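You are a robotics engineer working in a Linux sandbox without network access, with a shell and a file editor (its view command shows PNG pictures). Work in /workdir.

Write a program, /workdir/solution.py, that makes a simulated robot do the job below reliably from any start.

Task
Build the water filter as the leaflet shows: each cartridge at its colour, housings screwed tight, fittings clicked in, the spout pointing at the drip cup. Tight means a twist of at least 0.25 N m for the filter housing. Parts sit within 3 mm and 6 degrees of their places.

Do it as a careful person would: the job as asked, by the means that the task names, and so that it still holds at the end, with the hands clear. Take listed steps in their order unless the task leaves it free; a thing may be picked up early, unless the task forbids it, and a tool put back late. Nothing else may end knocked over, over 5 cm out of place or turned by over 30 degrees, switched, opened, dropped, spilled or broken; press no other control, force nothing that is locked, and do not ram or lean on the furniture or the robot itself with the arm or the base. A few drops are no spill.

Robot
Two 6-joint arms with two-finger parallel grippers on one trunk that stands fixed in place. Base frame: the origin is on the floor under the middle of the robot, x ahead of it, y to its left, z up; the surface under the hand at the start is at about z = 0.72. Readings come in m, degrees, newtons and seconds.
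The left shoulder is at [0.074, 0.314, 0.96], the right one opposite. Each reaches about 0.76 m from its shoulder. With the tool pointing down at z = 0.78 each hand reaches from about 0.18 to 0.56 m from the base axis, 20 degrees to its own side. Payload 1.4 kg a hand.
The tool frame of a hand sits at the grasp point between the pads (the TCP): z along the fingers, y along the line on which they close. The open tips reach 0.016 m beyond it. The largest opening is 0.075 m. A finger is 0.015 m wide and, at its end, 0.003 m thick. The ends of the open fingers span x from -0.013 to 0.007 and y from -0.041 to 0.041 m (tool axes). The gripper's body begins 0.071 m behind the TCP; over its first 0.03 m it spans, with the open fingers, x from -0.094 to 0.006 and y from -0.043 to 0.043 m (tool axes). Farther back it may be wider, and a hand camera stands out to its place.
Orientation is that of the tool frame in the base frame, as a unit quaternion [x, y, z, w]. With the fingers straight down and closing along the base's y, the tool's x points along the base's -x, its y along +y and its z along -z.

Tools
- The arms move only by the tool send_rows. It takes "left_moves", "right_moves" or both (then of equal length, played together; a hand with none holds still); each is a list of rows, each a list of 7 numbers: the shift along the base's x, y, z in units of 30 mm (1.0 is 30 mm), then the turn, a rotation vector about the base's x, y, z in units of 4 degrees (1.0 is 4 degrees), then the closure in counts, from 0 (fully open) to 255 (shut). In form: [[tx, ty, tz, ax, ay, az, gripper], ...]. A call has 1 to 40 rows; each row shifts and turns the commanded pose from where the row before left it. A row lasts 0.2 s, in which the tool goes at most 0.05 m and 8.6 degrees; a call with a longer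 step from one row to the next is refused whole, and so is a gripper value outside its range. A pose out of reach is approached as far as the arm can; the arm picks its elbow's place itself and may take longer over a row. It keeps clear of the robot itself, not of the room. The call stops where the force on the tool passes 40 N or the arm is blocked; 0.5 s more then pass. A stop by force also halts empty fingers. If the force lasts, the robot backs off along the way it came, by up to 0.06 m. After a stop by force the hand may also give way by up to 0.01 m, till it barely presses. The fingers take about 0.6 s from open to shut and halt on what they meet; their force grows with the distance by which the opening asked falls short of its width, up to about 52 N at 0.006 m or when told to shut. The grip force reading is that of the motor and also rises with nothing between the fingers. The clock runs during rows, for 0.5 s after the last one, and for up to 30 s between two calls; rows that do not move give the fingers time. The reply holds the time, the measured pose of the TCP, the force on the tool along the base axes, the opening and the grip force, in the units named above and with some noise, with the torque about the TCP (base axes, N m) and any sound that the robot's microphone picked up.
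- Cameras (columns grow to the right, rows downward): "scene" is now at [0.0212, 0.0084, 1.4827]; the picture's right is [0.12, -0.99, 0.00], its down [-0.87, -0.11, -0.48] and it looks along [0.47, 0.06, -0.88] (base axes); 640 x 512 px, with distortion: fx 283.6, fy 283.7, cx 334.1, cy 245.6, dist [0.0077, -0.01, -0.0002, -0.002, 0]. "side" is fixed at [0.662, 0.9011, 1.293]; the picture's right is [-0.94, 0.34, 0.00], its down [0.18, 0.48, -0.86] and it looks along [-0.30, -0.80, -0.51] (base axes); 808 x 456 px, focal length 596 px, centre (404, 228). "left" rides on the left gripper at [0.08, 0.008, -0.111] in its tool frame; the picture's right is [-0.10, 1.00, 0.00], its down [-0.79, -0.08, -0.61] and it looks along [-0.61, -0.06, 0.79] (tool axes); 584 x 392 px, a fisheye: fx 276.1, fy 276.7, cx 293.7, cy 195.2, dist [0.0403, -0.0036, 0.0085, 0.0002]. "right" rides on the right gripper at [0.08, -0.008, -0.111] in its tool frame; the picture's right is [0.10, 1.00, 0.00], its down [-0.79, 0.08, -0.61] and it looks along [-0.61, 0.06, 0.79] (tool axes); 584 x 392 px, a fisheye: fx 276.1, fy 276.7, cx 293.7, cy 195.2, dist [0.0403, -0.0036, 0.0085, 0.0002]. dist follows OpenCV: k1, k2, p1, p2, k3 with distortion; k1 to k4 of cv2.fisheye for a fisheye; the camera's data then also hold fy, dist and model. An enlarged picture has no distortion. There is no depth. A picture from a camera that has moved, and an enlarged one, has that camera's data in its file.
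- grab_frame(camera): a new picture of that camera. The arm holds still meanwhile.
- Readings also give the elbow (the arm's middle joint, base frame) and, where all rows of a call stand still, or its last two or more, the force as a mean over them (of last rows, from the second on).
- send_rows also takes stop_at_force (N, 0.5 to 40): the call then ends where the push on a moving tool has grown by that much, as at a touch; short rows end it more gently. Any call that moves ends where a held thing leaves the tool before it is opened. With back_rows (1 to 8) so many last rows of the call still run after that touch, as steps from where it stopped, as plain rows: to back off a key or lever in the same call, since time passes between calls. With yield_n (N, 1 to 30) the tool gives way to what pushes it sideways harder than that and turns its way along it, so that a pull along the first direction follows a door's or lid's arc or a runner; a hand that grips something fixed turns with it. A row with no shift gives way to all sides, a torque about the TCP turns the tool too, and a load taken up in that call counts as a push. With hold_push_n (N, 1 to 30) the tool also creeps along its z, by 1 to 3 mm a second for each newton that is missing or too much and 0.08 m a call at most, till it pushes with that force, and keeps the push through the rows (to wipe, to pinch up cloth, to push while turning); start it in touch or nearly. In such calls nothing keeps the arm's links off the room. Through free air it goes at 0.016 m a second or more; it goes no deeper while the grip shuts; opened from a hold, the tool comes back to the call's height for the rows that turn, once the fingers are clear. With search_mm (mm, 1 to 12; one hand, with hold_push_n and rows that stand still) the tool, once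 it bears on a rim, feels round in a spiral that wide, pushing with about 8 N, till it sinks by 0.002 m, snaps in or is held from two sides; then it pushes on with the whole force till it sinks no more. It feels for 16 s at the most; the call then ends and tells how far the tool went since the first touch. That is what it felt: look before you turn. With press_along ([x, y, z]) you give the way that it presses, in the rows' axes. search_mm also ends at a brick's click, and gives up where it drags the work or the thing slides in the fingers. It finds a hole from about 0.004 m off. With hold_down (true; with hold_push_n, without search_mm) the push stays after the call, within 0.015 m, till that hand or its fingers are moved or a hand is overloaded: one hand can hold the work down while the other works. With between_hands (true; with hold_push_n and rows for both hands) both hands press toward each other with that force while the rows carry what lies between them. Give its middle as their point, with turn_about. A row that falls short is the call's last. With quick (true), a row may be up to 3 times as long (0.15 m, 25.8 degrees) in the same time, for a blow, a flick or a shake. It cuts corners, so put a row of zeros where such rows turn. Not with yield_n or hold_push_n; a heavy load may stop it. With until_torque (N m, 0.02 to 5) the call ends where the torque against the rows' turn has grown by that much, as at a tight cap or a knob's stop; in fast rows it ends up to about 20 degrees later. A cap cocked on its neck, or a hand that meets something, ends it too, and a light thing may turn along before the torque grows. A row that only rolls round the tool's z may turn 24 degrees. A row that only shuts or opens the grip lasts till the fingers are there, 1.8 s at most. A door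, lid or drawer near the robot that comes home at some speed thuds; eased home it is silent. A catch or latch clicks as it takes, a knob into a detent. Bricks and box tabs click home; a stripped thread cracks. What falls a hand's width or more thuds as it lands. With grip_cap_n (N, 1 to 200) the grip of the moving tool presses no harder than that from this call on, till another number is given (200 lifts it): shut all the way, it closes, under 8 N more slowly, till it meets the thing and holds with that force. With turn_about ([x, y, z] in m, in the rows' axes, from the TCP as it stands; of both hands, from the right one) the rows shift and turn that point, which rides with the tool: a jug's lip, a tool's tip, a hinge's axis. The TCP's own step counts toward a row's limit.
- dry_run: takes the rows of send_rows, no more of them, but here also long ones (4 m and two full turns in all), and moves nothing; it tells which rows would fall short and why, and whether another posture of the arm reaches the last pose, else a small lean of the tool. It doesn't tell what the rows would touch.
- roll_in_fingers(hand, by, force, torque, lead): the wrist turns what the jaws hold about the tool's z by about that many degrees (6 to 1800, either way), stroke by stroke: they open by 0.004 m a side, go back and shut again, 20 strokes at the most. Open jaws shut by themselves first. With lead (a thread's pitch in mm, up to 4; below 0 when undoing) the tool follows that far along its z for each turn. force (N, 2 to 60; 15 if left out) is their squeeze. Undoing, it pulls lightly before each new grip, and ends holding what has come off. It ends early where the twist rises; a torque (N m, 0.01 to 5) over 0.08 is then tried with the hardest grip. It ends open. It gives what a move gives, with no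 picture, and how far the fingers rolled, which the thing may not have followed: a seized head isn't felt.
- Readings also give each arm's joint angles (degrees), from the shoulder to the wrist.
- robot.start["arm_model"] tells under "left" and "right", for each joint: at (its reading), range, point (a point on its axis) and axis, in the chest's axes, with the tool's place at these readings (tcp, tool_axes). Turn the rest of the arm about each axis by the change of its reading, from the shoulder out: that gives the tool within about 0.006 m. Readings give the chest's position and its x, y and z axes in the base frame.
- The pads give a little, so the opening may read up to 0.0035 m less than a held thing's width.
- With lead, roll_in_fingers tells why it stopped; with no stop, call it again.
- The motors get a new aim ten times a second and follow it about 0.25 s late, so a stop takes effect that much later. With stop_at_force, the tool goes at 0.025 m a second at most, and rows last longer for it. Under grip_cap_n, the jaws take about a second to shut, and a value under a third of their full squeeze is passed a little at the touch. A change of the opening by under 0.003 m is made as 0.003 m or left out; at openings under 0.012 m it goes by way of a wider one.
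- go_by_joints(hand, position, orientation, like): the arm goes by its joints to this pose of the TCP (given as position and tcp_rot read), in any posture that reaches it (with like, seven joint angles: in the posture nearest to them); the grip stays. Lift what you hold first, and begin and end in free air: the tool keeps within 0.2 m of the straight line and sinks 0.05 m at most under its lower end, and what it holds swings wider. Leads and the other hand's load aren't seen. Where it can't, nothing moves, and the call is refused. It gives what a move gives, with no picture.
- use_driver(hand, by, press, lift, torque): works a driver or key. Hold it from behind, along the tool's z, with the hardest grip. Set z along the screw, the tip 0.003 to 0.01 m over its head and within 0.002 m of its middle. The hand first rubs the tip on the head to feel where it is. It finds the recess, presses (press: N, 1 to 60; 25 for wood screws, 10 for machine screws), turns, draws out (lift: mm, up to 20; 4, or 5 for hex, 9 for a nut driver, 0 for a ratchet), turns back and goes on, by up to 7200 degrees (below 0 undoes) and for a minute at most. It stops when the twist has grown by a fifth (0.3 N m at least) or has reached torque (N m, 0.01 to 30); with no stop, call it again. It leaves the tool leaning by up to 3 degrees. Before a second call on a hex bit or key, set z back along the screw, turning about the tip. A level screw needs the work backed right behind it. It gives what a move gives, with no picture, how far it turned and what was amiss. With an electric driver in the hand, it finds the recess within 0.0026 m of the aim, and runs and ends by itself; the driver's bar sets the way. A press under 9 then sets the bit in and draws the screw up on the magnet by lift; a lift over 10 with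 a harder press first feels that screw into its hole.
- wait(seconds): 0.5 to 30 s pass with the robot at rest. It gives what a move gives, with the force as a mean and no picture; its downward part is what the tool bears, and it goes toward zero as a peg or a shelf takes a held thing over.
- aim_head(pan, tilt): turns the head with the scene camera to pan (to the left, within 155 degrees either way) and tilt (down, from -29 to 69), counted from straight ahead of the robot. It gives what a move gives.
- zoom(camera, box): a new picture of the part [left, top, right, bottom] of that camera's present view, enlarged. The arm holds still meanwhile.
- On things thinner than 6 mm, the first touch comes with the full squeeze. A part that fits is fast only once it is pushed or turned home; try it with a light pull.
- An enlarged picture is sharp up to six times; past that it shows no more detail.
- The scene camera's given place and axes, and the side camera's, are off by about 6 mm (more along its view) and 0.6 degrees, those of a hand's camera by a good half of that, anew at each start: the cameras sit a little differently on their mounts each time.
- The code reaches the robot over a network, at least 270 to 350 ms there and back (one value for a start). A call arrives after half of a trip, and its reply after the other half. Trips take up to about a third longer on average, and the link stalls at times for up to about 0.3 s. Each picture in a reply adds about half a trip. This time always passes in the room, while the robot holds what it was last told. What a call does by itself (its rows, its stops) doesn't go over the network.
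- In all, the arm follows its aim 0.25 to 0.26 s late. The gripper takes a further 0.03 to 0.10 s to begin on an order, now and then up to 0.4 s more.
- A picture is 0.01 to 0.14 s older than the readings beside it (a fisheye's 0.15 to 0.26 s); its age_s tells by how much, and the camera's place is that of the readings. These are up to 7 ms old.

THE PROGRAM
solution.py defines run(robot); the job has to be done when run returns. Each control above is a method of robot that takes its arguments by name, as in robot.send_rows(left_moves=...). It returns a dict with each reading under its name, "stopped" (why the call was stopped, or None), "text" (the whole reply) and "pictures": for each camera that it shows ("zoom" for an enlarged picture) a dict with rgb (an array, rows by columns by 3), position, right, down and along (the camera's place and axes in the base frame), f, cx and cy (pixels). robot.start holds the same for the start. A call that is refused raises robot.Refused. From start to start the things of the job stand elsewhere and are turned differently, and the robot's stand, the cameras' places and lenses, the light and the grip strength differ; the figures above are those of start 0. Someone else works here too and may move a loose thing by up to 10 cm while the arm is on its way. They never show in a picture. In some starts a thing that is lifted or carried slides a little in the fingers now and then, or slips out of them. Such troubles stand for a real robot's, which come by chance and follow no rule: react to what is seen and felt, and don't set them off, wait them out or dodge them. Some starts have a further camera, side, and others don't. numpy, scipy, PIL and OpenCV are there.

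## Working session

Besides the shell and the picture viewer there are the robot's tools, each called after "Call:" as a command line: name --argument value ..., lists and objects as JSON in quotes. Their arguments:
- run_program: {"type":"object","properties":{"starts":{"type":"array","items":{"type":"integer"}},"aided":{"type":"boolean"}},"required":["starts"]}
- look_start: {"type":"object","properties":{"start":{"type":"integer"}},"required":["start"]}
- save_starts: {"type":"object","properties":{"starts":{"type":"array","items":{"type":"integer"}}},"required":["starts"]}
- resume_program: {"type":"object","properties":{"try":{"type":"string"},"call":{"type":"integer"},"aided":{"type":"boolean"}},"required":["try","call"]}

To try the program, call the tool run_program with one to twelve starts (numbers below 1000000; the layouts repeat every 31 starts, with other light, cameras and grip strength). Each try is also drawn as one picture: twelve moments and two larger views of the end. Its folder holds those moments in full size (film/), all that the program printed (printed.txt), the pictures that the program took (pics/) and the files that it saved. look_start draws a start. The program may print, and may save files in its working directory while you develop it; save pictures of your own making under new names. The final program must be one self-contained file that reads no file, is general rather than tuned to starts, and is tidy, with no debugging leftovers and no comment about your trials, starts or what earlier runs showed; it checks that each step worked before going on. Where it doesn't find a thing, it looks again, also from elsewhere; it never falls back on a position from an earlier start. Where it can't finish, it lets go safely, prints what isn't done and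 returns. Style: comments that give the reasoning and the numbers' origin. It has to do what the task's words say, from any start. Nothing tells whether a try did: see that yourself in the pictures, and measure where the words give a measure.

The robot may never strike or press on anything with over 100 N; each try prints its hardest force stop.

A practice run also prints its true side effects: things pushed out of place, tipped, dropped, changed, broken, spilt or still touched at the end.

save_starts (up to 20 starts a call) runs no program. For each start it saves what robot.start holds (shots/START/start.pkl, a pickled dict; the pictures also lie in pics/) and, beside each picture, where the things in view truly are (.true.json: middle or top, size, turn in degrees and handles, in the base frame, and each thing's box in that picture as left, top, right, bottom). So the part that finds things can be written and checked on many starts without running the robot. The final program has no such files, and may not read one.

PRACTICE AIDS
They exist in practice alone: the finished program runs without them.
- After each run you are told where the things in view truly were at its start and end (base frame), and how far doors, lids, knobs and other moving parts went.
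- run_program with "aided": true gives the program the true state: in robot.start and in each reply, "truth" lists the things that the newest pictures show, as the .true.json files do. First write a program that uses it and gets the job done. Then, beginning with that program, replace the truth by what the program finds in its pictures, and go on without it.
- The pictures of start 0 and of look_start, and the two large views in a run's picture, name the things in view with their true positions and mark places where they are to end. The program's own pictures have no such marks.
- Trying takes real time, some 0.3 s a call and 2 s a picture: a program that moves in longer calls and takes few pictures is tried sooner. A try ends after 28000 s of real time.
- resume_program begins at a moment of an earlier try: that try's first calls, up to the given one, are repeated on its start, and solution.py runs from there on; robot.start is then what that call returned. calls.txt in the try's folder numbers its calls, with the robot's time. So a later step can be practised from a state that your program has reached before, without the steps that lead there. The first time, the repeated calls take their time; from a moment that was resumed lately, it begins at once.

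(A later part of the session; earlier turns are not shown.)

```bash
cd /workdir && wc -l src/* && cat src/k_job.py
```

```text
    89 src/a_geom.py
    96 src/b_kin.py
   360 src/c_fit.py
   300 src/d_shapes.py
   335 src/e_arm.py
   192 src/f_world.py
   183 src/g_find.py
    97 src/h_plan.py
   262 src/i_hands.py
   161 src/j_survey.py
   397 src/k_job.py
  2472 total
from j_survey import *

# ----------------------------------------------------------------------------------------------
# The job
# ----------------------------------------------------------------------------------------------
ATTEMPTS = 9
SCREW_GRIP = 108 * MM   # so high on a housing that the fingers pass over the neighbours' discs


class Seat:
    """Where a thing is to end on its holder (mm, degrees), and how it gets there.

    gates: the heights above that place at which it has to find its way onto or into something, each
    with the seat whose thing forms that gate, if any. release: the height at which it is let go.
    proud: how much too high it may then look, which is well under the lowest gate."""

    def __init__(self, kind, place, gates, release, proud, turn=0):
        self.kind, self.gates, self.release, self.proud = kind, gates, release * MM, proud * MM
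        self.T = pose(spin(2, turn * DEG), np.multiply(place, MM))
        self.rise = (gates[0][0] + 25 - max(release, 0)) * MM      # from the release to free air
        self.holder = self.thing = None
        self.placed = self.done = False     # a housing is placed first and screwed down afterwards

    @property
    def place(self):
        return self.holder.T @ self.T

    @property
    def release_place(self):
        return shifted(self.place, Z * max(self.release, 0))


def leaflet_steps():
    """The seats, step by step. Within a step the leaflet leaves the order free."""
    rings = [Seat(RING, (x, COLLAR_Y, DECK), [(17, None)], 17, 4.5) for x in COLLAR_X]
    cartridges = [Seat(kind, (x, COLLAR_Y, DECK), [(24.6, None)], 1, 7) for kind, x in zip(CARTRIDGES, COLLAR_X)]
    discs = [Seat(DISC, (x, COLLAR_Y, DECK + CAP_TOP), [(10, under)], 0, 5) for under, x in zip(cartridges, COLLAR_X)]
    housings = [Seat(HOUSING, (x, COLLAR_Y, DECK + 4), [(111, under), (13.4, None)], 3, 11.5)
                for under, x in zip(discs, COLLAR_X)]
    cup = Seat(CUP, (FRAME_X, FRAME_Y, SHELF), [(4.4, None)], -1.5, 3)
    grid = Seat(GRID, (FRAME_X, FRAME_Y, SHELF + 4), [(15.6, None)], -2, 5)
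    knob, nipple, spout = (Seat(kind, (SOCKETS[name][0], SOCKET_Y, SOCKETS[name][1]), [(length, None)], 0, 3.5, 180)
                           for kind, name, length in ((KNOB, "knob", STEM), (NIPPLE, "nipple", STEM),
                                                      (SPOUT, "spout", SPOUT_STEM)))
    return [rings, cartridges, discs, housings, [cup], [grid], [knob, nipple], [spout]]


class Job(Surveyor):
    def __init__(self, robot):
        super().__init__(robot)
        self.refused = robot.Refused
        self.steps = leaflet_steps()
        self.seats = sum(self.steps, [])

    # ---- putting a thing on its seat

    def fetch(self, seat):
        """Takes the seat's thing, or else the easiest loose one of its kind, in a grip that serves there."""
        rise, used = seat.rise + 5 * MM, [other.thing for other in self.seats]
        thing = seat.thing or min((thing for thing in self.world.of_kind(seat.kind) if thing not in used),
                                  key=lambda thing: self.planner.effort(thing, seat.release_place, rise))
        for _ in range(4):
            goal, lift = seat.release_place, max(40 * MM, seat.rise if thing.holder else 0)
            arm, grip, turn, target = self.planner.next_move(thing, lift, goal, rise)
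            self.pick(arm, thing, grip, turn, lift)
            if target is goal:
                return arm
            self.put_down(arm, target)
        raise Trouble("no grip serves")

    def put_down(self, arm, T):
        if arm.held.kind is not SPOUT:
            return super().put_down(arm, T)
        block = self.world.of_kind(BLOCK)[0]
        seat = Seat(SPOUT, Z * BLOCK_TOP, [(SPOUT_STEM, None)], 0, 0, heading((inv(block.T) @ T)[:3, 0]) / DEG)
        seat.holder, spout = block, arm.held
        self.set_on(arm, seat)
        if (arm.tcp @ arm.in_hand - seat.place)[2, 3] > 5 * MM:
            raise Trouble("it does not go into its block")
        self.let_go(arm)
        spout.T, spout.holder = seat.place, block

    def take_aim(self, arm, seat, under):
        """Looks at the held thing and the holder from one posture, so that the arm's errors drop out.
        Returns the pose to aim at, which follows the top of the thing underneath, since that may lean."""
        middle = apply(seat.holder.T, seat.T[:3, 3] * [1, 0.3, 0] + Z * 0.03)
        self.see_held(arm)
        view = self.frame(arm, arm.held, disc_round(middle, 0.08))
        doubt = self.see_holder(arm, view, seat.holder)
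        aim = seat.place
        if under:
            T, play = under.place, 2 * MM if under.kind is DISC else 0.5 * MM
            found = self.locate(view, under.thing, doubt(T[:3, 3]) + spread([play, play, 0.3 * MM], 1.2 * DEG), T)
            note("under", found, T)
            if found.support > 0.4:
                top = Z * under.thing.shape.corners[:, 2].max() - Z * 5 * MM
                under.thing.T, aim = found.T, shifted(aim, (apply(found.T, top) - apply(T, top)) * [1, 1, 0])
            elif colour_match(view, under.thing.shape, T) < 0.2:
                under.placed, under.done, under.thing.lost = False, False, True
                raise Trouble("the %s has left its place" % under.kind.name)
        return aim

    def pass_gate(self, arm, seat, turn, gate, under):
        """Shakes the held thing down through a gate. Where it lands on the rim, the soft arm slides off
        sideways by some millimetres; then the aim is moved back by as much, and circles."""
        def goal(x, y, height):
            return shifted(aim @ turn, aim[:3, :3] @ [x, y, height]) @ inv(arm.in_hand)

        def place():
            T = inv(aim) @ arm.tcp @ arm.in_hand
            note("at", T[:3, 3] / MM, T[:2, 2] / DEG, arm.force)
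            return T[:2, 3], T[2, 3] if T[2, 2] > np.cos(7 * DEG) else gate      # tilted, it hangs on the rim

        low = max(gate - 9 * MM, seat.release)
        passed = max(gate - 3.5 * MM, (gate + low) / 2)
        for attempt in range(3):
            aim = self.take_aim(arm, seat, under)
            self.settle(arm, goal(0, 0, gate + 10 * MM), arm.in_hand[:3, 3], 1.5 * MM)
            aim = self.take_aim(arm, seat, under)
            path = polyline(16, (0, 0, gate + 7 * MM), (0, 0, low))
            for radius in np.array([0, 1, 1.8, 2.6] + [3.6, 4.6] * (attempt > 0 and not under)) * MM:
                if radius:
                    k = np.arange(1, 25)[:, None]
                    circle = np.hstack([np.cos(0.7 * k), np.sin(0.7 * k), 0 * k]) * np.minimum(1, (24 - k) / 3)
                    path = path[-1] + np.minimum(1, k / 8) * (radius * circle - [*np.clip(miss, -5 * MM, 5 * MM), 0])
                done(arm.shake([goal(*point) for point in path]))
                miss, height = place()
                if height < passed + MM:
                    self.see_held(arm)      # it may have slid up in the fingers instead
                    miss, height = place()
                if height < passed and (radius or norm(miss) < 2.5 * MM):
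                    return lambda height: goal(0, 0, height), bool(radius)
                if norm(path[-1, :2] - miss) > 11 * MM:
                    break
            self.lift(arm, gate + 12 * MM - height)
        raise Trouble("it does not go in")

    def click(self, arm):
        """Pushes a fitting harder and harder, up to the 30 N that any push fit needs, till it is heard to
        snap. The soft arm trails such a push so far that it may be reported blocked, which does no harm."""
        for force in (8, 14, 20, 25, 30, 34, 37):
            stopped = arm.exert(-force * np.eye(6)[2], arm.in_hand[:3, 3])
            note("push", force, arm.force, arm.clicked, stopped)
            if arm.clicked or stopped and "blocked" not in stopped:
                break
        arm.relax()
        if not arm.clicked:
            raise Trouble("it does not click in")

    def measure(self, arm, view, seat):
        """How a seat's thing lies relative to it; None if it isn't seen there."""
        thing = seat.thing
        self.see_holder(arm, view, self.base)
        found = self.locate(view, thing, spread(np.array([2, 2, 5]) * MM, 3 * DEG), seat.place)
        T = inv(seat.place) @ found.T
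        note("seated", thing.kind.name, found.support, found.count, T[:3, 3] / MM, T[:2, 2] / DEG, heading(T[:3, 0]) / DEG)
        if found.support < 0.5:
            return None
        thing.T = found.T
        return T

    def sits(self, arm, seat, proud):
        """Whether a thing is on its seat; a doubtful picture is followed by others from elsewhere."""
        thing = seat.thing
        thing.T = seat.place
        view = self.frame(arm, thing, disc_round(thing.T[:3, 3], 0.09))
        for look in range(3):
            T = self.measure(arm, view, seat)
            askew = T is not None and not thing.kind.round and abs(wrap(heading(T[:3, 0]), np.pi)) > 5.5 * DEG
            if T is not None and norm(T[:2, 3]) < 3.5 * MM and T[2, 3] < proud and T[2, 2] > np.cos(5.5 * DEG) and not askew:
                thing.T = seat.place @ pose(None, Z * max(T[2, 3], 0) * (thing.kind is HOUSING))
                return True
            if thing.kind is RING and T is not None and T[2, 2] < np.cos(9 * DEG):
                break
            if look < 2:
                arm, view = self.look_from_elsewhere(thing.centre, 0.1, 0.18, 0.3)
        thing.lost = T is None
        return False

    def set_on(self, arm, seat):
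        turn = self.bring(arm, seat.release_place, seat.rise)
        if seat.kind is RING:
            return self.hook_ring(arm, seat, turn)
        for k, (gate, under) in enumerate(seat.gates):
            goal, skewed = self.pass_gate(arm, seat, turn, gate * MM, under)
            lower = (seat.gates[k + 1][0] + 17) * MM if k + 1 < len(seat.gates) else seat.release
            if skewed or lower < gate * MM - 9 * MM:
                done(arm.ease_to(goal(lower)))

    def hook_ring(self, arm, seat, turn):
        """The inner finger can't pass the collar's rim, so a ring has to fall the rest of the way. Dropped
        level, it may catch the rim and wedge: its far side is dipped round the collar and drawn against it."""
        def goal(up, out):
            T = seat.release_place @ turn @ inv(arm.in_hand)
            far = unit((seat.place[:3, 3] - apply(T, TIP)) * [1, 1, 0])
            return shifted(turned(T, np.cross(Z, far) * 7 * DEG, apply(T, TIP)), (Z * up + far * out) * MM)

        self.take_aim(arm, seat, None)
        self.settle(arm, goal(14, 1.5), arm.in_hand[:3, 3], 1.5 * MM)
        self.take_aim(arm, seat, None)
        done(arm.shake([goal(up, out) for up, out in polyline(16, (14, 1.5), (8, 1.5), (2.5, 1.5), (0, -1.5), (-1, -1.5))]))
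        note("at", (inv(seat.place) @ arm.tcp @ arm.in_hand)[:3, 3] / MM)

    def press_ring(self, seat):
        """Pushes a wedged ring down by its high side. The fingertip lands on the collar's rim, slides
        off its edge and follows the wall (radius 23 mm) down."""
        def goal(radius, up):
            T = seat.place @ grip
            return shifted(T, T[:3, 1] * np.sign(T[:3, 1] @ high) * (radius * MM - opening / 2) + Z * (up - 4.5) * MM)

        ring, opening = seat.thing, 0.056
        high, ring.T = unit(ring.T[:3, 2] * [-1, -1, 0]), seat.place
        grips = np.array([turn @ grip.T for grip in low_grips(0, 0, 4.5, 0) for turn in RING.turns])
        costs = {arm: self.world.stance_costs(arm, seat.place @ grips, opening + 4 * MM, 40 * MM, True)
                 + 3 * np.abs(np.cross((seat.place @ grips)[:, :3, 1], high)[:, 2]) for arm in self.arms.values()}
        arm = min(costs, key=lambda arm: costs[arm].min())
        grip = grips[np.argmin(costs[arm])]
        self.hover(arm, seat.place @ grip, 40 * MM, opening)
        self.see_holder(arm, self.frame(arm, ring, disc_round(ring.centre, 0.08)), self.base)
        self.settle(arm, goal(22, 29), TIP, 1.5 * MM)
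        done(arm.shake([goal(*point) for point in polyline(24, (22, 29), (22, 16), (25, 13), (23, 8), (23, 4))]))
        self.rise_clear(arm)
        return arm

    def install(self, seat):
        thing, fitting = seat.thing, seat.kind in (KNOB, NIPPLE, SPOUT)
        if thing and thing.kind is RING and norm((thing.T - seat.place)[:2, 3]) < 4 * MM:
            arm = self.press_ring(seat)
        else:
            arm = self.fetch(seat)
            thing = seat.thing = arm.held
            self.set_on(arm, seat)
            if fitting:
                self.click(arm)
                seat.placed = seat.done = True      # it must not be pulled at again, however it looks
            self.let_go(arm)
        thing.holder = self.base
        if not self.sits(arm, seat, seat.proud) and not fitting:
            raise Trouble("it does not sit as it should")
        seat.placed, seat.done, thing.lost = True, thing.kind is not HOUSING, False

    # ---- screwing

    def screw_grip(self, thing, lean, bearing):
        R = attitude(bearing, lean)
        return poses(R, thing.T[:3, 3] + Z * SCREW_GRIP - R @ PAD)

    def stroke(self, thing):
        """The arm, lean and range of bearings that give the longest free stroke round a housing."""
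        strokes = []
        for arm in self.arms.values():
            bearings = heading(thing.T[:3, 3] - waist(arm.hand)) + np.arange(-110, 111, 5) * DEG
            for lean in np.arange(0, 51, 10) * DEG:
                costs = self.world.stance_costs(arm, self.screw_grip(thing, lean, bearings), 0.068, 45 * MM)
                for first in range(len(bearings)):
                    for last in range(first + 4, len(bearings)):
                        worst = costs[first:last + 1].max()
                        strokes.append((worst + 2 / (bearings[last] - bearings[first]) + (lean > 41 * DEG),
                                        arm, lean, bearings[last], bearings[first]))
        cost, *stroke = min(strokes, key=lambda s: s[0] + self.planner.whim * self.draw.random())
        note("STROKE", cost, stroke[0].hand, np.array(stroke[1:]) / DEG)
        if not np.isfinite(cost):
            raise Trouble("no room to turn it")
        return stroke

    def tighten(self, arm):
        """Whether a housing holds against well over the 0.25 N m asked for. The aim creeps on round its
        axis by 0.6 degrees a row, so that the arm's lag adds no more than 0.2 N m to the stop's torque."""
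        arm.grip(0, grip_cap_n=40)
        tcp = arm.tcp
        joints = np.array([arm.exact_joints_for(turned(tcp, -Z * k * 0.6 * DEG, apply(tcp, PAD))) for k in range(24)])
        stopped = arm.send(arm.aim + joints[1:] - joints[0], until_torque=0.36)
        note("tighten", str(stopped)[:17], wrap(heading(tcp[:3, 1]) - heading(arm.tcp[:3, 1])) / DEG)
        arm.relax()
        return "torque" in str(stopped)

    def screw(self, seat):
        """Turns a housing down in strokes: two turns of a 4 mm thread. The grip of a stroke slips at
        0.5 N m, so that the end of the thread can't be rammed."""
        thing = seat.thing
        arm, lean, start, end = self.stroke(thing)
        self.hover(arm, self.screw_grip(thing, lean, start), 45 * MM, 0.068)
        self.settle(arm, shifted(self.screw_grip(thing, lean, start), Z * 35 * MM), PAD, 2.5 * MM)
        turned_by, tight, stalls = 0.0, False, 0
        while not tight and turned_by < 1300 * DEG and stalls < 4:
            view = self.frame(arm, thing, disc_round(thing.T[:3, 3], 0.08))
            self.see_holder(arm, view, self.base)
            found = self.locate(view, thing, spread(np.array([1, 1, 2]) * MM, DEG))
            note("housing", found, thing.T, (inv(seat.place) @ found.T)[:3, 3] / MM)
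            if found.support > 0.5:
                thing.T = pose(thing.T[:3, :3], found.T[:3, 3])
            done(arm.ease_to(self.screw_grip(thing, lean, start), 5 * MM))
            arm.grip(0, grip_cap_n=25 if turned_by < 850 * DEG else 40)
            bearings = np.linspace(start, end, int((start - end) / (5 * DEG)) + 2)
            path = [shifted(T, -Z * MM * (1 + 4 * (start - b) / (2 * np.pi)))
                    for b, T in zip(bearings, self.screw_grip(thing, lean, bearings))]
            before = heading(arm.tcp[:3, 1])
            stopped = arm.follow([arm.exact_joints_for(T) for T in path[1:]], 0.15, until_torque=0.3)
            note("stroke", wrap(before - heading(arm.tcp[:3, 1])) / DEG, arm.torque[2], str(stopped)[:17])
            if stopped:
                tight, stalls = self.tighten(arm), stalls + 1
            else:
                arm.relax()
            gone = (before - heading(arm.tcp[:3, 1]) + 0.5) % (2 * np.pi) - 0.5
            turned_by += gone
            arm.grip(0.068)
            thing.T = shifted(thing.T, -Z * 4 * MM * gone / (2 * np.pi))
            back = np.linspace(start - gone, start, int(gone / (8 * DEG)) + 3)[1:]
            done(arm.follow([arm.exact_joints_for(T) for T in self.screw_grip(thing, lean, back)], 0.2))
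        self.rise_clear(arm)
        seat.done = self.sits(arm, seat, 3 * MM) and tight
        seat.placed = not thing.lost
        if not seat.done:
            raise Trouble("it is not screwed down tight")

    # ---- the whole

    def recover(self):
        """Brings the working hand into the clear, empties it, and finds whatever has gone missing."""
        arm = self.active
        if arm and arm.held:
            try:
                if arm.opening < arm.width - 6 * MM:
                    raise Trouble("the fingers are empty")
                self.see_held(arm)
            except Trouble:
                arm.drop()
        if arm and not arm.held and arm.opening < arm.width + SPARE / 2:
            arm.grip(min(arm.width + SPARE, OPEN))
        if arm:
            self.rise_clear(arm)
        if arm and arm.held:
            self.put_aside(arm)
        for thing in self.world.things:
            if thing.lost:
                self.find_again(thing)

    def persist(self, step, *arguments):
        """Tries a step till it works, each time a little differently."""
        for attempt in range(ATTEMPTS):
            self.planner.whim = 0.25 * attempt
            try:
                self.recover()
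                return step(*arguments)
            except (Trouble, self.refused) as trouble:
                note("TROUBLE", step.__name__, trouble)
                last = trouble
        raise Trouble(str(last))

    def advance(self):
        """Works on the first seat that is not done. If its thing can't be had, the step's others go first."""
        step, seat = next((step, seat) for step in self.steps for seat in step if not seat.done)
        try:
            (self.screw if seat.placed else self.install)(seat)
        except Trouble:
            step.sort(key=lambda other: other is seat and not seat.thing)
            raise

    def order_seats(self):
        """Far seats first, as seen from where the things lie, so that none is built in."""
        for step in self.steps:
            source = np.mean([thing.centre for seat in step for thing in self.world.of_kind(seat.kind)], 0)
            for seat in step:
                seat.holder = self.base
            step.sort(key=lambda seat: -norm(seat.place[:3, 3] - source))

    def build(self):
        for step in (self.wake, self.learn_arms, self.take_stock, self.order_seats):
            self.persist(step)
        for _ in range(2 * len(self.seats)):
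            if not all(seat.done for seat in self.seats):
                self.persist(self.advance)

    def withdraw(self):
        """Empties the hands and folds the arms. As a last resort, a held thing is lowered till it touches."""
        for thing in self.world.things:
            thing.lost = False
        try:
            self.persist(lambda: self.active and self.park(self.active))
        except Trouble:
            arm = self.active
            if arm and arm.held:
                down = arm.joints_for(np.array([shifted(arm.tcp, -Z * k * 0.01) for k in range(25)]))
                arm.follow(down[joint_room(down) > 0], stop_at_force=12)
                self.let_go(arm)
            raise


def run(robot):
    job = Job(robot)
    for stage in (job.build, job.withdraw):
        try:
            stage()
        except (Trouble, robot.Refused) as trouble:
            print("Stopped:", trouble)
    undone = [seat.kind.name + " (not screwed tight)" * seat.placed for seat in job.seats if not seat.done]
    print("Not done: " + ", ".join(undone) if undone else "The water filter is built.")
```

```bash
cd /workdir && cat src/e_arm.py
```

```text
from d_shapes import *

# ----------------------------------------------------------------------------------------------
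# One arm: its calibration, its camera and its motion
# ----------------------------------------------------------------------------------------------
OPEN = 0.075
SPARE = 14 * MM     # the fingers come and go this much wider than the thing
ROW = np.repeat([30 * MM, 4 * DEG], 3)      # the units of a row
# Corners of a finger (tool frame, mm, y from its pad), to blank it out of pictures.
FINGER = np.array([[6, 0, 17], [-8, 0, 17], [6, 4, 17], [-8, 4, 17], [-39, 0, -19], [9, 0, -54], [9, 21, -44],
                   [-60, 0, -40], [-50, 20, -42]])
# How far a joint's aim must lead it before it moves; the shoulder's grows with the weight on it.
DEAD_BAND = np.array([0.22, 0.45, 0.55, 0.55, 0.5, 0.45]) * DEG
DEAD_BAND_PER_NM = np.array([0, 0.05, 0.02, 0, 0, 0]) * DEG
QUIET = np.array([1, -1, 1, -1, -1, 1])     # joints that swing this way together hardly move the tool
STIFFNESS = np.array([80, 80, 80, 20, 10, 10.0])    # N m for a radian of lead
# What the readings miss, with the size to expect: joint offsets, sag per N m, gear play, the place
# of the arm's foot, and the place of the hand on the wrist.
OFFSET, SAG, PLAY, FOOT, WRIST = (slice(6 * k, 6 * k + 6) for k in range(5))
ERROR_MEAN = np.r_[np.zeros(6), [0, .05, .03, .25, .3, .05], [.2, .05, .03, .04, .09, .05], np.zeros(12)] * DEG
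ERROR_SIZE = np.r_[np.array([1, .7, 1, 2, 2, 2, .01, .04, .15, .25, .3, .2] + [.04] * 6) * DEG,
                   [4 * MM] * 3, [.7 * DEG] * 3, [.7 * MM] * 3, [.3 * DEG] * 3]


class Trouble(Exception):
    """A step did not work. The hands are emptied, lost things are looked for, and it is tried again."""


def camera_pose(picture):
    axes = np.array([picture["right"], picture["down"], picture["along"]]).T
    return pose(Rotation.from_matrix(axes).as_matrix(), picture["position"])


def about(point, origin):
    """Matrix that restates a nudge about `origin` as a nudge about `point`."""
    M = np.eye(6)
    M[:3, 3:] = -skew(point - origin)
    return M


class Arm:
    """Poses are true ones in the room unless they are called nominal; q are the motors' angles."""

    def __init__(self, robot, hand):
        self.robot, self.hand = robot, hand
        start = robot.start
        model = start["arm_model"][hand]
        tool = pose(Rotation.from_matrix(np.array(model["tool_axes"]).T).as_matrix(),
                    np.add(model["tcp"], start["chest position"]))
        self.lens = {k: start["pictures"][hand][k] for k in ("f", "fy", "cx", "cy", "dist")}
        self.frame = np.array(start["pictures"][hand]["rgb"].shape[1::-1])
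        self.nominal_mount = inv(tool) @ camera_pose(start["pictures"][hand])
        self.mount = self.nominal_mount         # the camera in the tool frame
        self.error, self.error_cov = ERROR_MEAN.copy(), np.diag(ERROR_SIZE ** 2)
        self.aim = backward(hand, tool)
        self.closure = 0.0
        self.side = np.zeros(6)         # the side of its play that each gear rests on
        self.q = self.aim
        # The lead that holds the arm in place: six steady parts, and the weight in the hand (N).
        self.bias, self.bias_cov = np.zeros(7), np.diag(np.r_[[0.15 * DEG] * 6, 0] ** 2)
        self.clicked = False        # whether a catch has been heard since the last thing was taken
        self.held, self.in_hand = None, np.eye(4)       # the thing in the fingers, in the tool frame
        self.width = OPEN - SPARE                       # how wide it is there
        self.read(start)

    # ---- what the readings say

    def read(self, reply):
        """Takes in a reply. The joint readings are coarse, so the tool's pose refines them."""
        hand, s = self.hand, SIDE[self.hand]
        a = reply[hand + "_joint angles"]
        q = np.array([-s * a[0], a[1], a[3] - 90, a[4], s * (a[5] - 90), -s * a[6]]) * DEG
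        T = pose(Rotation.from_quat(reply[hand + "_tcp_rot"]).as_matrix(), reply[hand + "_position"])
        weights = 1 / np.r_[[0.1 * MM] * 3, [0.06 * DEG] * 3, [0.04 * DEG] * 6]
        rows = np.vstack([jacobian(hand, q, T[:3, 3]), np.eye(6)]) * weights[:, None]
        q += np.linalg.lstsq(rows, np.r_[difference(T, forward(hand, q)), np.zeros(6)] * weights)[0]
        self.side = np.clip(self.side - (q - self.q) / (0.25 * DEG), -1, 1)
        self.q, self.angles = q, a
        self.clicked |= any(sound in str(reply.get("heard")) for sound in ("snap", "click"))
        self.force = np.array(reply[hand + "_force"])
        self.torque = np.array(reply[hand + "_ft_torque"])
        self.opening = reply[hand + "_opening"]
        self.squeeze = reply[hand + "_finger_force"]

    def slack(self, q, side):
        """How far each link stands from its motor."""
        e = self.error
        return e[OFFSET] + e[SAG] * weight_torques(self.hand, q) + e[PLAY] * side

    @property
    def foot(self):
        there = pose(None, waist(self.hand))
        return nudged(there, self.error[FOOT]) @ inv(there)

    @property
    def wrist(self):
        return nudged(np.eye(4), self.error[WRIST])

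    def tcp_at(self, q, side=0):
        return self.foot @ forward(self.hand, q + self.slack(q, side)) @ self.wrist

    @property
    def tcp(self):
        return self.tcp_at(self.q, self.side)

    def links_for(self, T):
        return backward(self.hand, inv(self.foot) @ T @ inv(self.wrist))

    @property
    def usual_slack(self):
        return self.slack(np.array([0, 20, 0, 50, 0, 0]) * DEG, 0)

    def joints_for(self, T):
        """Motor angles for a stack of poses, good to a few tenths of a degree."""
        return self.links_for(T) - self.usual_slack

    def exact_joints_for(self, T, side=0):
        links = self.links_for(T)
        return links - self.slack(links - self.error[OFFSET], side)

    def error_jacobian(self, q, side, point):
        """Nudge about a point that each error gives to what the hand sees."""
        links = q + self.slack(q, side)
        J = jacobian(self.hand, links, apply(inv(self.foot), point))
        T = self.foot @ forward(self.hand, links)
        return np.hstack([J, J * weight_torques(self.hand, q), J * side, about(point, waist(self.hand)),
                          about(point, T[:3, 3]) @ np.kron(np.eye(2), T[:3, :3])])

    def doubt(self, point):
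        """Covariance of where this hand's camera sees a thing at a point."""
        J = self.error_jacobian(self.q, self.side, point)
        M = about(point, self.tcp[:3, 3])
        return J @ self.error_cov @ J.T + M @ spread(0.5 * MM, 0.15 * DEG) @ M.T

    # ---- the camera

    def window(self, points):
        """The box of the fisheye picture whose enlargement covers the points."""
        c = apply(inv(self.tcp @ self.mount), points)
        xy = np.clip(c[:, :2] / np.maximum(c[:, 2:], 0.02), -1.7, 1.7)
        low, high = xy.min(0), xy.max(0)
        middle, half = (low + high) / 2, max((high - low).max() / 2, 0.18)
        lens = self.lens
        K = np.array([[lens["f"], 0, lens["cx"]], [0, lens["fy"], lens["cy"]], [0, 0, 1]])
        dist = np.array(lens["dist"], float)
        # The enlargement is the square round the undistorted box, so a flat box sets it. One that
        # is held back by the picture's edge is widened until the square takes everything in.
        for _ in range(12):
            ends = cv2.fisheye.distortPoints(np.array([[middle - [half, 0], middle + [half, 0]]]), K, dist)[0]
            left, right = np.clip(ends[:, 0], [0, 40], [self.frame[0] - 40, self.frame[0]])
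            row = np.clip(ends[:, 1].mean(), 10, self.frame[1] - 10)
            got = cv2.fisheye.undistortPoints(np.array([[[left, row], [right, row]]]), K, dist)[0]
            if got[:, 1].mean() - (got[1, 0] - got[0, 0]) / 2 < low[1] + 0.02:
                break
            half *= 1.1
        return [float(v) for v in (left, row - 10, right, row + 10)]

    def shoot(self, points):
        """An enlarged picture that takes in the points."""
        picture = self.robot.zoom(camera=self.hand, box=self.window(points))["pictures"]["zoom"]
        q = backward(self.hand, camera_pose(picture) @ inv(self.nominal_mount))
        view = View(picture, self.tcp_at(q, self.side) @ self.mount)
        view.q, view.side = q, self.side
        for k in (1, -1):
            corners = (FINGER * [1, k, 1] + Y * k * self.opening / 2 / MM) * MM
            pixels = view.project(apply(view.T @ inv(self.mount), corners))
            cv2.fillConvexPoly(view.free, cv2.convexHull(pixels.astype(np.int32)), 0)
        view.free = cv2.erode(view.free, np.ones((7, 7), np.uint8))
        return view

    def find_fingers(self):
        """Where the camera sits on the hand, from a picture of the open fingers."""
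        view = self.shoot(apply(self.tcp, [[0, -.065, -.03], [0, .065, -.03], [0, 0, .025]]))
        view.free[:] = 1
        tcp = view.T @ inv(self.nominal_mount)
        M = about(tcp[:3, 3], view.eye)
        found = fit(view, finger_shape(self.opening), tcp, M @ spread(3.5 * MM, 0.4 * DEG) @ M.T)
        if found.support > 0.75:
            self.mount = inv(found.T) @ view.T
        return found.support > 0.75

    # ---- motion

    def agree(self):
        """Rows are steps from the pose last commanded, which is not reported, and is unknown at the start
        and after a stop. A move by joints to where the arm stands makes it known."""
        self.aim, T = self.q, forward(self.hand, self.q)
        with suppress(self.robot.Refused):
            self.read(self.robot.go_by_joints(hand=self.hand, position=T[:3, 3].tolist(), like=list(self.angles),
                                              orientation=Rotation.from_matrix(T[:3, :3]).as_quat().tolist()))

    def send(self, aims, **options):
        """Sends the motors through a list of aims. Returns why it stopped early, if it did."""
        if not np.all(np.isfinite(aims)):
            raise Trouble("the pose is out of reach")
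        path = [self.aim]
        for aim in np.clip(aims, LOW - DEG, HIGH + DEG):
            step = difference(forward(self.hand, aim), forward(self.hand, path[-1]))
            parts = int(max(norm(step[:3]) / 0.048, norm(step[3:]) / (8.2 * DEG))) + 1
            path += list(np.linspace(path[-1], aim, parts + 1)[1:])
        for first in range(0, len(path) - 1, 40):
            part = np.array(path[first:first + 41])
            T = forward(self.hand, part)
            rows = [[*(difference(b, a) / ROW).tolist(), self.closure] for a, b in zip(T, T[1:])]
            reply = self.robot.send_rows(**{self.hand + "_moves": rows}, **options)
            self.read(reply)
            self.aim = part[-1]
            if self.held and "left the tool" in str(reply["stopped"]):
                self.drop()
            if reply["stopped"] or "out of reach" in reply["text"]:
                self.agree()
                return reply["stopped"] or "the pose is out of reach"
        return None

    def paced(self, corners, speed):
        """Aims along a joint path that starts and ends gently, at most `speed` (m/s) fast."""
        corners = np.array([self.aim] + list(corners))
        fine = np.concatenate([np.linspace(a, b, 12, endpoint=False) for a, b in zip(corners, corners[1:])]
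                              + [corners[-1:]])
        T = forward(self.hand, fine)
        shift = np.linalg.norm(np.diff(T[:, :3, 3], axis=0), axis=1)
        turn = Rotation.from_matrix(T[1:, :3, :3] @ T[:-1, :3, :3].transpose(0, 2, 1)).magnitude()
        # A row lasts 0.2 s and may go 0.05 m and 8.6 degrees.
        rows = np.r_[0, np.cumsum(np.maximum(shift / (0.2 * speed), turn / min(7 * DEG, speed * 0.75)) + 1e-9)]
        steps = np.ones(int(np.ceil(rows[-1])) + (2 if rows[-1] > 2 else 0))
        if len(steps) > 4:
            steps[[0, 1, -2, -1]] = 0.33, 0.67, 0.67, 0.33
        marks = np.cumsum(steps) / steps.sum() * rows[-1]
        return np.stack([np.interp(marks, rows, fine[:, j]) for j in range(6)], 1)

    def dead_band(self, q):
        return DEAD_BAND + DEAD_BAND_PER_NM * np.abs(weight_torques(self.hand, q))

    def lead_for(self, q, wrench, point=None):
        """The lead with which the joints exert a force and a torque at a point (the TCP if none)."""
        point = forward(self.hand, q)[:3, 3] if point is None else point
        return jacobian(self.hand, q, point).T @ wrench / STIFFNESS

    def bias_rows(self, q):
        return np.column_stack([np.eye(6), self.lead_for(q, np.eye(6)[2])])

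    def follow(self, corners, speed=0.18, **options):
        """Goes through joint angles, each aim led by the friction that its joint has to overcome."""
        aims, before = [], self.q
        lead = self.aim - self.q - self.bias_rows(before) @ self.bias
        for q in corners:
            way = q - before
            lead = lead + (np.sign(way) * self.dead_band(q) - lead) * np.clip(np.abs(way) / (0.15 * DEG), 0, 1)
            aims += [p + lead + self.bias_rows(p) @ self.bias for p in ([q] if aims else [before, q])]
            before = q
        return self.send(self.paced(aims, speed), **options)

    def shake(self, path, **options):
        """Goes through poses, one a row, while the aims swing across the dead band and then die away.

        Friction would stop the tool up to 8 mm short; shaken, it lands within 1 mm, and a part that
        is held slips into its hole from about 2 mm off."""
        joints = [self.exact_joints_for(T) for T in path]
        sizes = [2.5] * len(joints) + [2, 1.6, 1.3, 1, 0.5, 0]
        joints += joints[-1:] * 6
        swing = self.dead_band(self.q) * QUIET
        stopped = self.send([q + self.bias_rows(q) @ self.bias + swing * size * (-1) ** (len(sizes) - k)
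                             for k, (q, size) in enumerate(zip(joints, sizes))], **options)
        self.side = np.zeros(6)
        return stopped

    def ease_to(self, T, pace=4 * MM):
        """A shaken move along a straight line, by `pace` a row."""
        start = self.tcp
        d = difference(T, start)
        n = int(np.clip(max(norm(d[:3]) / pace, norm(d[3:]) / (2 * DEG)), 2, 30))
        return self.shake([nudged(start, d * min(k / n, 1)) for k in range(1, n + 3)])

    def land(self, T):
        """Eases to a pose in free air and learns the bias from where that ends (a Kalman step)."""
        stopped = self.ease_to(T)
        H, P = self.bias_rows(self.q), self.bias_cov + np.diag(np.r_[[0.05 * DEG] * 6, 0] ** 2)
        gain = P @ H.T @ inv(H @ P @ H.T + np.eye(6) * (0.12 * DEG) ** 2)
        miss = self.exact_joints_for(T) - self.q
        bias = self.bias + gain @ miss
        if not stopped and np.abs(miss).max() < 2 * DEG and np.abs(bias[:6]).max() < 0.9 * DEG:  # more is a touch
            self.bias, self.bias_cov = bias, P - gain @ H @ P
        return stopped

    def exert(self, wrench, point):
        """Bears on what the hand holds with a force and a torque at a point of the tool frame. The
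        joints are shaken, so that friction neither takes it up nor shows in the readings."""
        aim = self.q + self.bias_rows(self.q) @ self.bias
        aim += self.lead_for(self.q, wrench, apply(forward(self.hand, self.q), point))
        swing = self.dead_band(self.q) * QUIET
        return self.send([aim + size * swing for size in (1.5, -1.5, 1.3, -1.1, 0.9, -0.5, 0, 0, 0)])

    def relax(self):
        return self.send([self.q + self.bias_rows(self.q) @ self.bias] * 2)

    def hold(self, thing):
        """Notes that a thing is in the fingers now, or none."""
        self.held = thing
        self.bias[6], self.bias_cov[6], self.bias_cov[:, 6] = 0, 0, 0
        if thing:
            self.in_hand, self.clicked = inv(self.tcp) @ thing.T, False
            self.bias[6] = thing.kind.weight
            self.bias_cov[6, 6] = (0.1 + 0.5 * thing.kind.weight) ** 2

    def drop(self):
        """Notes that the held thing has gone from the fingers, somewhere below them."""
        self.held.T, self.held.lost = self.tcp @ self.in_hand, True
        self.hold(None)

    def grip(self, width, **options):
        """Asks for an opening and waits for the fingers."""
        self.closure = float(np.clip(255 * (1 - width / OPEN), 0, 255))
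        return self.send([self.aim], **options)


def calibrate(arm, sightings, base, base_free):
    """Fits the arm's errors so that all its sightings of the base agree. Returns the base's pose,
    which is fitted along (flat on the table) if it is free."""
    flat = -np.eye(6)[:, [0, 1, 5]] * base_free
    for _ in range(4):
        total = np.diag(np.r_[ERROR_SIZE, 0.1, 0.1, 0.5] ** -2.0)
        pull = np.r_[(ERROR_MEAN - arm.error) / ERROR_SIZE ** 2, np.zeros(3)]
        for q, side, seen, cov in sightings:
            tcp = arm.tcp_at(q, side)
            miss = difference(tcp @ arm.mount @ seen, base)
            J = np.hstack([arm.error_jacobian(q, side, base[:3, 3]), flat])
            M = about(base[:3, 3], tcp[:3, 3])
            weight = inv(cov + M @ spread(0.4 * MM, 0.1 * DEG) @ M.T)
            total += J.T @ weight @ J
            pull -= J.T @ weight @ miss
        step = np.linalg.solve(total, pull)
        arm.error = arm.error + step[:-3]
        base = nudged(base, -flat @ step[-3:])
    arm.error_cov = inv(total)[:-3, :-3]
    return base
```

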